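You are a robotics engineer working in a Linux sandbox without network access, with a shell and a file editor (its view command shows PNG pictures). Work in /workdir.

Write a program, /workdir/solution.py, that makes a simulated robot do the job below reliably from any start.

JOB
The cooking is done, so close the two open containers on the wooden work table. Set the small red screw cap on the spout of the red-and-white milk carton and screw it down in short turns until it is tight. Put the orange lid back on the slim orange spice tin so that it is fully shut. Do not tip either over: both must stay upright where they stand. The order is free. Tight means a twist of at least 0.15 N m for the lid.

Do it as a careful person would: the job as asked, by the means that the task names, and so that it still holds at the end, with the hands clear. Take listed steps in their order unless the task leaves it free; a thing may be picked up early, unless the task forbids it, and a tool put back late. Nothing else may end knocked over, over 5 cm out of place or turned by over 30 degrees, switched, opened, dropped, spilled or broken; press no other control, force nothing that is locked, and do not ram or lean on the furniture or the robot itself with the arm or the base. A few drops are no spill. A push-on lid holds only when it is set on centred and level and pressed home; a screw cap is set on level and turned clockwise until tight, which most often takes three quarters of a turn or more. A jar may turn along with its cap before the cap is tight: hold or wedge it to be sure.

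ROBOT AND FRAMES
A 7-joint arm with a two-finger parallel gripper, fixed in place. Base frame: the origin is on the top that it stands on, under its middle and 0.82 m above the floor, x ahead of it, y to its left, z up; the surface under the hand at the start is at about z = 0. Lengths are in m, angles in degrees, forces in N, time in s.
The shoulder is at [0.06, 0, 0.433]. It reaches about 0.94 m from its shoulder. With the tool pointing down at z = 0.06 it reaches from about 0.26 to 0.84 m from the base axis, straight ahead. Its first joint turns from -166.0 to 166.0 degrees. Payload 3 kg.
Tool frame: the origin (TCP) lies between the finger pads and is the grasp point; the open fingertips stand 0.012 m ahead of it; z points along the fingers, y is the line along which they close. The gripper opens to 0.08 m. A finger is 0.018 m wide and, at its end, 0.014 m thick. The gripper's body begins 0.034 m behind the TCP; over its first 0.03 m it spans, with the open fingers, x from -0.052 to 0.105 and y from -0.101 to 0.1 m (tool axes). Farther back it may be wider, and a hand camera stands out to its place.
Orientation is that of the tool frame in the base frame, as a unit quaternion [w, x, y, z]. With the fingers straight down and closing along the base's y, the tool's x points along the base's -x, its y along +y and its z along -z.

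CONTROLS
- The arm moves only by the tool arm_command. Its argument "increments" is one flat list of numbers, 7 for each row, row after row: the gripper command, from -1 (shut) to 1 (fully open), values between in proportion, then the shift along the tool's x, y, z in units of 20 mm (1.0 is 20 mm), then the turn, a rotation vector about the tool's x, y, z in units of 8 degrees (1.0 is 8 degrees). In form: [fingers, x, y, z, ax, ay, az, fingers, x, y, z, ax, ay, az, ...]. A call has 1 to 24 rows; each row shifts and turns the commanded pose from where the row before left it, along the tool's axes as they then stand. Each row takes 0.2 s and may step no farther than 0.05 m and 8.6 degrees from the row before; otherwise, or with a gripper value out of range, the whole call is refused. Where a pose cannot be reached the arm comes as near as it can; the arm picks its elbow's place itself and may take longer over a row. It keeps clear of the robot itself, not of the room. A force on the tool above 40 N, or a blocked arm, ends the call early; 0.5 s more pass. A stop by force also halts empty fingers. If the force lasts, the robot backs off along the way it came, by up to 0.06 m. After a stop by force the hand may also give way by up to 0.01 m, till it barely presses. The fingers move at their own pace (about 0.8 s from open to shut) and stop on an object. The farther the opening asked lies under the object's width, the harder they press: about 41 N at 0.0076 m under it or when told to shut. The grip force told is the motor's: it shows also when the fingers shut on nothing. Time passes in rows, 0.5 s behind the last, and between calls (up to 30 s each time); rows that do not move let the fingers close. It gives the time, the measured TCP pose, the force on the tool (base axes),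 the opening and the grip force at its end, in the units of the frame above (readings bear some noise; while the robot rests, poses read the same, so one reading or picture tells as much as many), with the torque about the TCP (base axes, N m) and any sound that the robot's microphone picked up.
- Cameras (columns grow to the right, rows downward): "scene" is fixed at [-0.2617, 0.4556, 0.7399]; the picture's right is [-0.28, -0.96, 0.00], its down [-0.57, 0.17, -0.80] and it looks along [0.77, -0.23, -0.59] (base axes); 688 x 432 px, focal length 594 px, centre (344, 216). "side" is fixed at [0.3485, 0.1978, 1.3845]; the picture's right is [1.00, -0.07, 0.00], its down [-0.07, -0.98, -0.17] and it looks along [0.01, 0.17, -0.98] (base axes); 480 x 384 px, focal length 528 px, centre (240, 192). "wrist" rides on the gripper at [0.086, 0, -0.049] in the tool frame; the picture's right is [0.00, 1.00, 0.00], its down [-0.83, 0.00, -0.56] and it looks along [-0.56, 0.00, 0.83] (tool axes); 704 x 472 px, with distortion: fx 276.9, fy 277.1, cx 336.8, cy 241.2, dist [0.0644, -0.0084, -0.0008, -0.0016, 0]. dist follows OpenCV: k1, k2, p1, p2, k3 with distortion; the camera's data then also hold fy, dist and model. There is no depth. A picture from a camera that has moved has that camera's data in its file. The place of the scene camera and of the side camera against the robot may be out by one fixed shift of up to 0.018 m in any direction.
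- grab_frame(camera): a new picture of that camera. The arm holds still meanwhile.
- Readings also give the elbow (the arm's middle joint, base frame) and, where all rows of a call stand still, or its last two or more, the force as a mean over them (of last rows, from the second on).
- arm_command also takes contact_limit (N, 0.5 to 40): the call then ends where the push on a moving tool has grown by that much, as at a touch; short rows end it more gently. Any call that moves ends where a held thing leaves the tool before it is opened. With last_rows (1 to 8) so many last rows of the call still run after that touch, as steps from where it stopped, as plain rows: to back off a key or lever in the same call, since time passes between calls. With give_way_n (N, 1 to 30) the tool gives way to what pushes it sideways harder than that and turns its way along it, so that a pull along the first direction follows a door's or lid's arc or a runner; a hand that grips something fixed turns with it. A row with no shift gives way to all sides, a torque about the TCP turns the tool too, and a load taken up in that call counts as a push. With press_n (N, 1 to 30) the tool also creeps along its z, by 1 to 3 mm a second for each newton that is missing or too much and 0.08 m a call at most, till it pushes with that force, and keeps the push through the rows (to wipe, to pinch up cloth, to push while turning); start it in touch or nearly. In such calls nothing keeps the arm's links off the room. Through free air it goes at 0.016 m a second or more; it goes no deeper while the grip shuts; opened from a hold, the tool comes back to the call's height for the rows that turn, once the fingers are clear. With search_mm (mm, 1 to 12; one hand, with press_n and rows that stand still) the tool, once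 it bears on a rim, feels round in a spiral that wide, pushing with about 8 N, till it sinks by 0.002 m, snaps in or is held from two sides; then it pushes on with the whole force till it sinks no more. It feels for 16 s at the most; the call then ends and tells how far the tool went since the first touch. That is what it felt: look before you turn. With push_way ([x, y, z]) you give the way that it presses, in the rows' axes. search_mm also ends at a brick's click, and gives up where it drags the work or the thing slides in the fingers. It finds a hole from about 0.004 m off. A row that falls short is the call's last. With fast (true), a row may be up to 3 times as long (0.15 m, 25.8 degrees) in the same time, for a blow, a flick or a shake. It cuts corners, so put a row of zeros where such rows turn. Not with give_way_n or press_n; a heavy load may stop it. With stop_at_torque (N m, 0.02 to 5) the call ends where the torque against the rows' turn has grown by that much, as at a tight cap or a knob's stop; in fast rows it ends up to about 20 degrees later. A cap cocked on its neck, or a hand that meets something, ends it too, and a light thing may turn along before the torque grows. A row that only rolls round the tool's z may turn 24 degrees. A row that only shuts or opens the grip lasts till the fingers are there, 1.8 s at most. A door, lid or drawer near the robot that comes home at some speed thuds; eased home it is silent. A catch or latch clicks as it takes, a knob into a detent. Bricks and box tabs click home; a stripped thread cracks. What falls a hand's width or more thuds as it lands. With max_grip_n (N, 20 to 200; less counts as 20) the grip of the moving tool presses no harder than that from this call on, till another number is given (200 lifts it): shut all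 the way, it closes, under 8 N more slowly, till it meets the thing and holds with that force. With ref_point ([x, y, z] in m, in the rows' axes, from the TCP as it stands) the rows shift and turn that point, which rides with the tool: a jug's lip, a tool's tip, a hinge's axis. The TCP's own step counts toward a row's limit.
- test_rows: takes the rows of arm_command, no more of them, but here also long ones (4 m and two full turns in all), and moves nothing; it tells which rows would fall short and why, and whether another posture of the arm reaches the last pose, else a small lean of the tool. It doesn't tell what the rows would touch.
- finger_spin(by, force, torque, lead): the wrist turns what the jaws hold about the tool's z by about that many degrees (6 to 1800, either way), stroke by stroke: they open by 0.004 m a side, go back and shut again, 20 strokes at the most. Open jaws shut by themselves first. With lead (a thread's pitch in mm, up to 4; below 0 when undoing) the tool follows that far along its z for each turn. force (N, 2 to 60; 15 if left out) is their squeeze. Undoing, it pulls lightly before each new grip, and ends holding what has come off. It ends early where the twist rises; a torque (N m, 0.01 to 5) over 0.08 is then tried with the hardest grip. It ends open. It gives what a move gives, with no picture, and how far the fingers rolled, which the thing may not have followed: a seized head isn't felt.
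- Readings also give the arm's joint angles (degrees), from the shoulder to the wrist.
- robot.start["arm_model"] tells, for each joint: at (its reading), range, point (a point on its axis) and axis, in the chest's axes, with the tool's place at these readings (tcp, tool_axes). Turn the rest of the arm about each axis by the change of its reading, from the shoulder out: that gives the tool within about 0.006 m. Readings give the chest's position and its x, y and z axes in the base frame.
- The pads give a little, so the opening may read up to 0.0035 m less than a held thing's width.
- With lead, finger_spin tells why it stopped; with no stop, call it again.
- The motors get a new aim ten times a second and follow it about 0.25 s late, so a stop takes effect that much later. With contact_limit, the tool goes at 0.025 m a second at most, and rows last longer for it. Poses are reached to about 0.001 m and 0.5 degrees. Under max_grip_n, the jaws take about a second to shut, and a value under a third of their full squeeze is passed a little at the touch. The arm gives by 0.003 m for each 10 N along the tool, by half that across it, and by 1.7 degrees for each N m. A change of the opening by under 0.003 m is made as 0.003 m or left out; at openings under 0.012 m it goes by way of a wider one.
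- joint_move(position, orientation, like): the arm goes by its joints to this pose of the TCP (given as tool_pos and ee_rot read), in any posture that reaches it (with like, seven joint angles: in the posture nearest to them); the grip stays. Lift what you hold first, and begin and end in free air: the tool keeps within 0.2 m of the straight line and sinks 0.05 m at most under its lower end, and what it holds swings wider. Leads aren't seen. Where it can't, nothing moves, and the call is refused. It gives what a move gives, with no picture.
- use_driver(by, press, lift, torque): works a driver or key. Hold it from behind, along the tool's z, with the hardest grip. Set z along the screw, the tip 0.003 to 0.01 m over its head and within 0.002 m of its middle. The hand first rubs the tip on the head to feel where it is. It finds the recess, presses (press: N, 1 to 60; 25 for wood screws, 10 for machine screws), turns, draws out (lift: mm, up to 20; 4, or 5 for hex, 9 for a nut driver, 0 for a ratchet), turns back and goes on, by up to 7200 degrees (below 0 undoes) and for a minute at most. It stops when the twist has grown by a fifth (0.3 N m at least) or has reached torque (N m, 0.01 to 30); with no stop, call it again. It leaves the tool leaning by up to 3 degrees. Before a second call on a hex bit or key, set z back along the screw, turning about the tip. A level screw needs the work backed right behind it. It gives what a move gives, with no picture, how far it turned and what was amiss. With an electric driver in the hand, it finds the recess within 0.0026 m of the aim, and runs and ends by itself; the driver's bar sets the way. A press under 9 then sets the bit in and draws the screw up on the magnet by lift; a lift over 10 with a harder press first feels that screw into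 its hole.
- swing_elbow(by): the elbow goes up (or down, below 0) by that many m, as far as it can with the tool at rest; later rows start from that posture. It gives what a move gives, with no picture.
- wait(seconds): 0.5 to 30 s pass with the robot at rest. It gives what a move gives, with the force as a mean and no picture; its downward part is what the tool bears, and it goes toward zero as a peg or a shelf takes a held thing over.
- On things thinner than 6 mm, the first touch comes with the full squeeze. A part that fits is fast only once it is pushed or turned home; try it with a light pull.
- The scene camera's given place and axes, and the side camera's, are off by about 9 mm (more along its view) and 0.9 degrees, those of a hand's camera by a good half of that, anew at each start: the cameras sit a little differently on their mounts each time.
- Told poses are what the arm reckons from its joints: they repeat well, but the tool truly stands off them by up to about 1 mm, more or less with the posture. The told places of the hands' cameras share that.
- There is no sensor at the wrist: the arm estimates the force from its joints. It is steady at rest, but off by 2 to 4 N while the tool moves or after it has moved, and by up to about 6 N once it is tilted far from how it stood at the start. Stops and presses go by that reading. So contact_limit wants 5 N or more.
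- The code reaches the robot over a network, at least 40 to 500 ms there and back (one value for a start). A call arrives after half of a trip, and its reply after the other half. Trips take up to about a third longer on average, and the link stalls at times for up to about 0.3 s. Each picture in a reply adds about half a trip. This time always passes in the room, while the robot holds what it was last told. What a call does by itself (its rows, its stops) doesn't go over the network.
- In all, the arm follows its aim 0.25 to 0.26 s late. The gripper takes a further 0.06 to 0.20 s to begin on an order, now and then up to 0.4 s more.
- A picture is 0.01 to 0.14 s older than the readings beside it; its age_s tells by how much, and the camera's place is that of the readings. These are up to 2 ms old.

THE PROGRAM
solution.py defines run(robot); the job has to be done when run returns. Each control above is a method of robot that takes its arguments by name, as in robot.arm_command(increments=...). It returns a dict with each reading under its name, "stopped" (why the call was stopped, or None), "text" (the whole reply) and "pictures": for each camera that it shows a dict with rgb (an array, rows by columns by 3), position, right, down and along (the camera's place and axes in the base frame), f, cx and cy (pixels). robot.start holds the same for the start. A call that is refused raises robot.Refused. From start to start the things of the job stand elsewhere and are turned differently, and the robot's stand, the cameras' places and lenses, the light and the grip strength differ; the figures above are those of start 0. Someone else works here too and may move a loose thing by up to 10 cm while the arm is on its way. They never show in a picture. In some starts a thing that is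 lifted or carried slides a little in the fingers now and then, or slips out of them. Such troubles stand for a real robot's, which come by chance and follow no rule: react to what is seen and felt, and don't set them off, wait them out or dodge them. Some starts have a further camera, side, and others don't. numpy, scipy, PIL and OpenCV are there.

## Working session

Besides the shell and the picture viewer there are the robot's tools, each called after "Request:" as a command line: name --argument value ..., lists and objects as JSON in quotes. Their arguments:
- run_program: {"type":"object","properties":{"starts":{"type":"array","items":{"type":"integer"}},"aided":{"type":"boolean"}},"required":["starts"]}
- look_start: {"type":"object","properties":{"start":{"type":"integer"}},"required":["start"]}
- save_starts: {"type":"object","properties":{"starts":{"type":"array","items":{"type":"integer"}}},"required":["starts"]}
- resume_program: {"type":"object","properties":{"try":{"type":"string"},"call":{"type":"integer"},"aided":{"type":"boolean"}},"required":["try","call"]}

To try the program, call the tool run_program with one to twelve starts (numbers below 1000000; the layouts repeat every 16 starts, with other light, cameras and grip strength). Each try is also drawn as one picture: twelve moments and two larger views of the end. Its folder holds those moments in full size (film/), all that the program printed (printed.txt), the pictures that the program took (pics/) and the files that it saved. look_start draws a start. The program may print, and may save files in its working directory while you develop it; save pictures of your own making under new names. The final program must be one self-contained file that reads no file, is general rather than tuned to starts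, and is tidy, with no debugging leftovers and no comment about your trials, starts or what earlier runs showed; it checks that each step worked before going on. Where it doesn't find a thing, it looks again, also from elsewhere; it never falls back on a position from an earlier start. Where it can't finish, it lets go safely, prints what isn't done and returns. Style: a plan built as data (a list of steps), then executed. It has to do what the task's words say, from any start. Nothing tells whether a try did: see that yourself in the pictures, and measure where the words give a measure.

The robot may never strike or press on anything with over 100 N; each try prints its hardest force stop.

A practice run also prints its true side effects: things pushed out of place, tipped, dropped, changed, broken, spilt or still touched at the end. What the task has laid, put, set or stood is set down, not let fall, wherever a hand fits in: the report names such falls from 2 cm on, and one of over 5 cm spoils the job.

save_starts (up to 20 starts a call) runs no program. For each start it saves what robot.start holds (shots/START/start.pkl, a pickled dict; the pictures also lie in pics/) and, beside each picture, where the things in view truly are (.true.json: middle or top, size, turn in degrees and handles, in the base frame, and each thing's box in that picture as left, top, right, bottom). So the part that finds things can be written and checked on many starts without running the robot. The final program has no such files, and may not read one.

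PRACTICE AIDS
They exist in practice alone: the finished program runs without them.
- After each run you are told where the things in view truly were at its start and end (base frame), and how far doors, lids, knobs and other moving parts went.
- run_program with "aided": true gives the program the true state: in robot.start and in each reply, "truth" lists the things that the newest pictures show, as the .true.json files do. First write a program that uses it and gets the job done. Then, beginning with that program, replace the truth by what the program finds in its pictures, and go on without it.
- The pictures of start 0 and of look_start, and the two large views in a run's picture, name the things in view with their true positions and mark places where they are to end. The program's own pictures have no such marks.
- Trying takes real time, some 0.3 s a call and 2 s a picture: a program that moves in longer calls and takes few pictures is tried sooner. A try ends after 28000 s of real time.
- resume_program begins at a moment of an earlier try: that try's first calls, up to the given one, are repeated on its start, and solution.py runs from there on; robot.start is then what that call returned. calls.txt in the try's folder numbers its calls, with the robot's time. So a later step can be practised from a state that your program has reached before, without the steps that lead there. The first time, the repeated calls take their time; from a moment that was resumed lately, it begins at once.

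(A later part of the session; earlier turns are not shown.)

```bash
cd /workdir; cut -c1-250 runs/016_start5/dbg.txt | head -150
```

```text
[1] STEP calibrate the hand's camera 0.0
[1]   look for carton from [  0.1991   0.3334   0.42    59.1563 -10.    ]
[3]    swing from [51.5, -27.1, 14.1, 145.2, 7.4, 71.3, 1.4] [  0.1991   0.3334   0.42    59.1563 -10.    ]
[5]    swing to [51.5, -27.0, 14.0, 145.2, 7.5, 71.3, 1.4] [ 0.1991  0.3335  0.4197 59.0603 -9.9464]
[6]    recognise carton 0.46 [ 0.2002  0.3203 -0.0073] 0.94 err [ 3.2 -1.7]
[6]    recognise tin 0.41 [0.8511 0.334  0.    ] 0.0 err [ 249.1 -154. ]
[6]    recognise cap 1.0 [ 0.3759  0.2571 -0.0022] 0.93 err [ 0.9 -4.9]
[6]    recognise lid 1.0 [ 0.4559  0.4728 -0.004 ] 0.86 err [ 2.9 -8.2]
[9]    spout [(array([ 0.1999,  0.3229, -0.0075]), np.float64(1.0))]
[11]    spout [(array([ 0.2   ,  0.3206, -0.0079]), np.float64(1.0))]
[13]    spout [(array([ 0.1986,  0.3245, -0.0078]), np.float64(1.0))]
[15]    spout [(array([ 0.194 ,  0.3227, -0.0082]), np.float64(0.7608695652173914))]
[17]    spout [(array([ 0.1966,  0.3248, -0.0073]), np.float64(1.0))]
[17]    calibrated [-0.0381  1.6673 -8.1263] [ 0.1293 -0.4914 -0.3403] [0.1639 0.1231 0.1425 0.1597 0.1219] [ 0.1971  0.3217 -0.0001] err [ 0.1 -0.3]
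[17] STEP find the carton 17.4
[18]    swing from [60.0, -21.9, 15.7, 162.0, -4.3, 44.1, -55.6] [  0.1688   0.3224   0.3    133.5088 -10.    ]
[20]    swing to [60.1, -21.8, 15.6, 161.9, -4.2, 44.1, -55.8] [  0.1689   0.3225   0.2999 133.3215  -9.8271]
[25]    recognise carton 0.61 [0.1975 0.3223 0.    ] 0.99 err [0.5 0.3]
[25]    recognise tin 0.45 [0.2128 0.294  0.    ] 0.0 err [-389.2 -194. ]
[25]    recognise cap 1.0 [0.3738 0.2604 0.    ] 0.99 err [-1.2 -1.6]
[25]    recognise lid 1.0 [0.4545 0.4782 0.    ] 0.83 err [ 1.5 -2.8]
[25] STEP pick up the cap 21.5
[31]    (weak carton 0.3 err [15.3  1.9] )
[31]    recognise tin 0.94 [0.6045 0.4853 0.    ] 0.92 err [ 2.5 -2.7]
[31]    recognise cap 0.88 [ 0.3749  0.2616 -0.    ] 0.8 err [-0.1 -0.4]
[31]    recognise lid 0.94 [ 0.4555  0.4794 -0.    ] 0.86 err [ 2.5 -1.6]
[31]    lean 0.0 room -0.0086 yaw 60
[31]    lean 8.0 room 0.008 yaw 100
[31]    lean -8.0 room 0.0142 yaw 100
[31]    lean 14.0 room 0.0099 yaw 90
[31]    lean -14.0 room 0.0131 yaw 100
[31]    lean 20.0 room 0.0072 yaw 90
[31]    lean -20.0 room 0.0081 yaw -60
[31]    lean 25.0 room 0.0031 yaw 100
[31]   grasp [-0.0008  0.      0.0147 -8.    ] 99.90774807166596
[35]    close cap [0.375  0.2607 0.    ] 0.61 err [-0.  -1.3] tool [ 0.3751  0.2636  0.1451 99.929  -8.1103]
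[37]    close cap [0.3744 0.261  0.    ] 0.85 err [-0.6 -1. ] tool [ 0.3749  0.2617  0.0797 99.9123 -8.1047]
[39]    close cap [0.3749 0.2605 0.    ] 0.88 err [-0.1 -1.5] tool [ 0.3746  0.2621  0.0364 99.8766 -8.1005]
[41]    close cap [0.3747 0.2607 0.    ] 0.8 err [-0.3 -1.3] tool [ 0.3752  0.2613  0.015  99.9196 -8.1003]
[42]    grip 0.0262 26.4
[43]    hold [-1.3837  0.     14.9263 -8.0997] bias [ 0.7895 -0.0053 -0.7332  1.716 ] 0.79 true mid [-2.   0.   8.8] tilt 0 [47.1, 41.9, -8.5, 139.7, -25.8, 3.1, -33.5]
[45]    in hand [-1.361  -0.003  14.8439 -8.5563] 0.82 true mid [-2.1 -0.1  9.6] tilt 0
[45] STEP set the cap on the spout 43.6
[47]    swing from [55.6, -17.0, 18.5, 156.3, 0.2, 48.5, -30.6] [  0.1733   0.337    0.3    103.5022 -10.    ]
[49]    swing to [55.6, -17.0, 18.6, 156.4, 0.1, 48.4, -30.6] [  0.1736   0.3379   0.3002 103.4679 -10.0698]
[54]    recognise carton 0.79 [0.1974 0.322  0.    ] 1.0 err [0.4 0. ]
[54]    recognise tin 0.74 [ 0.1966  0.2919 -0.    ] 0.13 err [-405.4 -196.1]
[54]    recognise lid 1.0 [ 0.4543  0.4775 -0.    ] 0.8 err [ 1.3 -3.5]
[55]    in hand [-1.7615  0.0417 14.9967 -9.7114] 0.89 true mid [-1.1  0.3  9.9] tilt 2
[55]   set on: room 0.02 yaw 113.49408125230676
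[56]    swing from [55.1, -19.5, 14.6, 159.5, -1.1, 45.3, -44.1] [  0.1972   0.3224   0.3    113.4941  -8.0997]
[58]    swing to [55.1, -19.4, 14.7, 159.5, -1.1, 45.2, -44.0] [  0.1972   0.3217   0.2999 113.5427  -8.0931]
[60]    in hand [-1.3685  0.1096 14.8557 -8.3943] 0.82 true mid [-1.6 -0.5  9.7] tilt 0
[60]    close carton [0.1973 0.3218 0.    ] 1.0 err [ 0.3 -0.2] tool [  0.1966   0.3216   0.2508 113.5223  -8.0682]
[67]    stopped: stopped in row 8: the force on the tool changed by as much as was asked; the commanded pose now lies on the row's line, as far along as the tool got [0.1968, 0.3229, 0.2127] [  0.197    0.3225   0.2079 113.4941  -8.0997] [-0.1, 0.1, 
[69]    lowered [-0.0003  0.0006  0.1981] [-0.1, 0.1, 2.0] part [0.197, 0.323, 0.204] tilt 0 cont [0.197, 0.322] yaw -152.0 tilt 0 rel -59.0 [51.3, -3.3, 17.0, 161.2, -10.1, 28.2, -36.3]
[71]    in hand [-1.5833  0.0818 14.9971 -8.7728] 0.82 true mid [-2.   0.   8.9] tilt 0
[71]    close carton [ 0.1971  0.3217 -0.    ] 1.0 err [ 0.1 -0.3] tool [  0.1963   0.3224   0.2511 113.5283  -8.0956]
[78]    stopped: stopped in row 8: the force on the tool changed by as much as was asked; the commanded pose now lies on the row's line, as far along as the tool got [0.1968, 0.3234, 0.2127] [  0.1964   0.3233   0.2081 113.4941  -8.0997] [-0.9, 0.6, 
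[80]    lowered [-0.0003  0.0014  0.1979] [-0.9, 0.6, 2.1] part [0.197, 0.324, 0.204] tilt 0 cont [0.197, 0.322] yaw -152.0 tilt 0 rel -59.0 [50.9, -3.2, 17.4, 161.1, -10.1, 28.2, -36.2]
[82]    in hand [-1.516   0.0651 14.9707 -8.7385] 0.84 true mid [-1.9  0.2  9.3] tilt 0
[82]    close carton [ 0.1976  0.3214 -0.    ] 1.0 err [ 0.6 -0.6] tool [  0.1964   0.3236   0.2505 113.5392  -8.0816]
[89]    stopped: stopped in row 9: the force on the tool changed by as much as was asked; the commanded pose now lies on the row's line, as far along as the tool got [0.1981, 0.3204, 0.2125] [  0.1978   0.3208   0.208  113.4941  -8.0997] [0.3, 1.3, 1
[91]    lowered [ 0.0005 -0.0014  0.1979] [0.3, 1.3, 1.8] part [0.198, 0.321, 0.204] tilt 0 cont [0.197, 0.322] yaw -152.0 tilt 0 rel -59.0 [50.3, -3.6, 17.7, 161.5, -9.9, 28.0, -36.7]
[93]    in hand [-1.2316  0.0471 14.8058 -8.0851] 0.91 true mid [-1.4  0.   9.7] tilt 0
[93]    close carton [ 0.1974  0.3217 -0.    ] 1.0 err [ 0.4 -0.3] tool [  0.197    0.321    0.2508 113.5404  -8.1225]
[96]    stopped: stopped in row 8: the force on the tool changed by as much as was asked; the commanded pose now lies on the row's line, as far along as the tool got [0.1962, 0.3246, 0.2127] [  0.1961   0.3247   0.2078 113.4941  -8.0997] [-0.7, 0.5, 
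[98]    lowered [-0.0012  0.0024  0.1981] [-0.7, 0.5, 2.3] part [0.196, 0.325, 0.204] tilt 0 cont [0.197, 0.322] yaw -152.0 tilt 0 rel -59.0 [50.1, -3.1, 18.4, 160.9, -10.0, 28.2, -36.1]
[100]    in hand [-1.2525  0.0961 14.7964 -8.44  ] 0.85 true mid [-2.1 -0.5  9.8] tilt 0
[100]    close carton [ 0.1974  0.3215 -0.    ] 1.0 err [ 0.4 -0.5] tool [  0.1958   0.3242   0.251  113.5504  -8.1002]
[103]    stopped: stopped in row 8: the force on the tool changed by as much as was asked; the commanded pose now lies on the row's line, as far along as the tool got [0.1978, 0.32, 0.2128] [  0.198    0.3201   0.2078 113.4941  -8.0997] [0.1, 0.8, 2.
[105]    lowered [ 0.0007 -0.0022  0.198 ] [0.1, 0.8, 2.0] part [0.198, 0.32, 0.204] tilt 0 cont [0.197, 0.322] yaw -152.0 tilt 0 rel -59.0 [49.5, -3.7, 18.5, 161.6, -9.7, 28.0, -36.8]
[107]    in hand [-0.9105  0.0777 14.5822 -7.5479] 0.82 true mid [-1.5  0.7  9.3] tilt 0
[107]    close carton [0.1975 0.3218 0.    ] 1.0 err [ 0.5 -0.2] tool [  0.1977   0.3201   0.2514 113.5573  -8.094 ]
[112]    stopped: stopped in row 7: the force on the tool changed by as much as was asked; the commanded pose now lies on the row's line, as far along as the tool got [0.1963, 0.3222, 0.2126] [  0.196    0.3224   0.2076 113.4941  -8.0997] [0.1, 0.3, 
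[114]    lowered [-0.0009 -0.0006  0.1985] [0.1, 0.3, 0.7] part [0.196, 0.323, 0.204] tilt 0 cont [0.197, 0.322] yaw -152.0 tilt 0 rel -59.0 [49.3, -3.5, 19.1, 161.3, -9.7, 28.1, -36.5]
[116]    in hand [-0.9     0.0735 14.8366 -8.1669] 0.81 true mid [-1.4  0.1  8.9] tilt 0
[116]    close carton [ 0.1972  0.3215 -0.    ] 1.0 err [ 0.2 -0.5] tool [  0.1962   0.322    0.25   113.5325  -8.0846]
[119]    stopped: stopped in row 7: the force on the tool changed by as much as was asked; the commanded pose now lies on the row's line, as far along as the tool got [0.1984, 0.3232, 0.2129] [  0.1979   0.3231   0.2078 113.4941  -8.0997] [0.4, -0.4,
[121]    lowered [0.0014 0.0006 0.1985] [0.4, -0.4, 1.3] part [0.198, 0.323, 0.204] tilt 0 cont [0.197, 0.322] yaw -152.0 tilt 0 rel -65.0 [48.8, -3.2, 19.3, 161.0, -9.9, 28.2, -36.6]
[122] PRINT Could not set the cap on the spout: the cap does not go onto the carton
[127]    stopped: stopped in row 19: the force on the tool changed by as much as was asked; the commanded pose now lies on the row's line, as far along as the tool got [0.3749, 0.2616, 0.0166] [ 0.3745  0.2619  0.0128 99.9077 -8.0997] [-0.2, 0.3, 1.5
[131] STEP pick up the cap 116.8
[132]    swing from [33.8, -10.1, 12.3, 150.5, -8.4, 45.4, -48.0] [  0.3516   0.277    0.3     99.8281 -10.    ]
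[134]    swing to [33.8, -10.0, 12.2, 150.5, -8.3, 45.4, -48.2] [  0.3516   0.2757   0.3    100.0737  -9.8415]
[139]    recognise carton 0.57 [ 0.1994  0.3229 -0.    ] 0.75 err [2.4 0.9]
[139]    recognise tin 0.93 [0.6041 0.4846 0.    ] 0.77 err [ 2.1 -3.4]
[139]    recognise cap 0.78 [ 0.3751  0.2614 -0.    ] 0.75 err [ 0.1 -0.6]
[139]    recognise lid 0.9 [ 0.4553  0.4782 -0.    ] 0.66 err [ 2.3 -2.8]
[139]    lean 0.0 room -0.009 yaw 60
[139]    lean 8.0 room 0.0069 yaw 100
[139]    lean -8.0 room 0.0138 yaw 100
[139]    lean 14.0 room 0.0099 yaw 90
[139]    lean -14.0 room 0.0134 yaw 100
[139]    lean 20.0 room 0.0069 yaw 100
[139]    lean -20.0 room 0.0073 yaw 110
[139]    lean 25.0 room 0.0023 yaw 100
[139]   grasp [-0.0008  0.      0.0147 -8.    ] 99.86957753836705
[143]    close cap [0.3755 0.2607 0.    ] 0.57 err [ 0.5 -1.3] tool [  0.3753   0.2635   0.1447 100.0276  -8.0194]
[145]    close cap [0.3749 0.261  0.    ] 0.8 err [-0.1 -1. ] tool [  0.3754   0.2622   0.0802 100.037   -8.0116]
[147]    close cap [0.375 0.261 0.   ] 0.94 err [-0. -1.] tool [  0.3742   0.2619   0.037  100.0042  -7.9974]
[149]    close cap [0.3749 0.261  0.    ] 0.81 err [-0.1 -1. ] tool [  0.3743   0.2617   0.0154 100.0214  -8.0035]
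[150]    grip 0.0262 27.1
[151]    hold [-1.2975 -0.     15.3798 -7.9981] bias [ 0.9739 -0.0509 -0.6581  1.3393] 0.83 true mid [-1.5 -0.7  9.3] tilt 0 [44.1, 41.7, -7.0, 139.0, -33.9, 4.2, -27.4]
[153]    in hand [-1.0019  0.063  15.1438 -7.7621] 0.8 true mid [-1.3 -0.3  9.2] tilt 0
[153] STEP set the cap on the spout 138.9
[155]    swing from [47.2, -17.9, 26.9, 156.3, 4.1, 48.4, -33.9] [  0.1754   0.3377   0.3    103.2992 -10.    ]
[157]    swing to [47.2, -18.0, 27.0, 156.5, 3.9, 48.3, -33.8] [  0.1763   0.3373   0.2997 103.3506  -9.8623]
[162]    recognise carton 0.68 [ 0.1974  0.3217 -0.    ] 1.0 err [ 0.4 -0.3]
[162]    recognise tin 0.69 [ 0.19   0.297 -0.   ] 0.16 err [-412. -191.]
[162]    recognise lid 0.99 [0.4541 0.4771 0.    ] 0.85 err [ 1.1 -3.9]
[163]    in hand [-1.0445  0.0791 18.7863 -7.8496] 0.87 true mid [-1.8 -0.6 13.9] tilt 2
[163]   set on: room 0.02 yaw 113.46258951885082
[164]    swing from [47.5, -20.2, 23.0, 159.4, 2.9, 44.8, -46.8] [  0.1968   0.3231   0.3    113.4626  -7.9981]
[166]    swing to [47.5, -20.1, 23.0, 159.4, 2.9, 44.8, -46.7] [  0.1979   0.3238   0.3    113.3568  -7.8381]
[168]    in hand [-1.0087  0.1136 18.8807 -6.974 ] 0.8 true mid [-1.7 -0.4 13.8] tilt 0
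[168]    close carton [ 0.1972  0.3214 -0.    ] 1.0 err [ 0.2 -0.6] tool [  0.1955   0.323    0.2549 113.3838  -7.7987]
[171]    stopped: stopped in row 6: the held thing left the tool; the commanded pose is now the measured one [0.1969, 0.3232, 0.2189] [  0.1965   0.3229   0.2118 113.4626  -7.9981] [0.4, -1.7, 1.3]
[173]    stopped: stopped in row 6: the force on the tool changed by as much as was asked; the commanded pose now lies on the row's line, as far along as the tool got [0.1974, 0.3239, 0.2179] [  0.1965   0.3229   0.2118 113.4626  -7.9981] [-0.8, -1.0
[175]    lowered [0.0006 0.0011 0.1992] [-0.8, -1.0, 1.6] part [0.197, 0.322, 0.199] tilt 0 cont [0.197, 0.322] yaw -152.0 tilt 0 rel -69.0 [42.6, -4.6, 26.3, 161.4, -7.6, 28.5, -37.9]
[177] PRINT Could not set the cap on the spout: the cap has slipped out
[180] STEP pick up the cap 158.5
[180]   look for cap from [  0.1973   0.3248   0.42    58.7172 -10.    ]
[182]    swing from [38.3, -31.3, 25.8, 146.5, 13.8, 72.7, -4.3] [  0.1973   0.3248   0.42    58.7172 -10.    ]
[184]    swing to [47.7, -29.5, 17.4, 146.7, 9.4, 71.8, -0.4] [ 0.1967  0.3243  0.4194 58.8486 -9.7732]
[185]    recognise tin 0.99 [0.6025 0.4819 0.    ] 0.66 err [ 0.5 -6.1]
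[185]    (weak cap 0.27 err [  7.3 -18.4] )
[185]    recognise lid 1.0 [ 0.4536  0.4759 -0.    ] 0.87 err [ 0.6 -5.1]
[185]   look for cap from [  0.3756   0.2561   0.42    34.2833 -10.    ]
[187]    recognise carton 0.41 [0.1978 0.3229 0.    ] 0.76 err [0.8 0.9]
[187]    recognise tin 0.98 [0.6026 0.4843 0.    ] 0.74 err [ 0.6 -3.7]
[187]    recognise cap 0.58 [ 0.7099 -0.1149 -0.    ] 0.36 err [ 512.9 -436.9]
[187]    recognise lid 0.94 [0.4539 0.4776 0.    ] 0.85 err [ 0.9 -3.4]
[187]   look for cap from [  0.1736   0.3447   0.42    63.2747 -10.    ]
[188]    swing from [50.3, -27.8, 19.3, 145.1, 10.0, 71.3, -0.6] [  0.1736   0.3447   0.42    63.2747 -10.    ]
[190]    swing to [50.3, -27.7, 19.3, 145.0, 10.0, 71.3, -0.6] [ 0.1734  0.3452  0.42   63.203  -9.5342]
[191]    recognise tin 0.99 [0.6026 0.482  0.    ] 0.83 err [ 0.6 -6. ]
[191]    recognise lid 1.0 [ 0.4538  0.4757 -0.    ] 0.82 err [ 0.8 -5.3]
[191]   look for cap from [  0.0438   0.3976   0.42    83.7172 -10.    ]
[192]    swing from [59.7, -22.4, 29.9, 139.0, 12.0, 71.0, -1.9] [  0.0438   0.3976   0.42    83.7172 -10.    ]
[194]    swing to [80.5, -19.7, 10.6, 139.3, 5.0, 69.9, 4.4] [ 0.0434  0.3988  0.4195 83.6376 -9.7824]
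[195]    (weak carton 0.18 err [-12.7  -1.6] )
[195]    recognise lid 1.0 [ 0.4535  0.4754 -0.    ] 0.84 err [ 0.5 -5.6]
[195]   look for cap from [  0.     0.4    0.42  90.   -10.  ]
[196]    swing from [83.2, -19.1, 14.0, 138.4, 5.8, 70.0, 3.4] [  0.     0.4    0.42  90.   -10.  ]
[198]    swing to [83.1, -19.1, 13.9, 138.4, 5.9, 70.0, 3.4] [ 0.0001  0.3993  0.42   89.9653 -9.714 ]
[199]    (weak carton 0.19 err [-12.1  -2.7] )
[199]    recognise lid 1.0 [ 0.4535  0.4747 -0.    ] 0.88 err [ 0.5 -6.3]
[199]   look for cap from [  0.3327   0.222    0.42    33.7172 -10.    ]
[200]    swing from [52.7, -28.9, -13.1, 146.9, -4.9, 71.3, 10.0] [  0.3327   0.222    0.42    33.7172 -10.    ]
```

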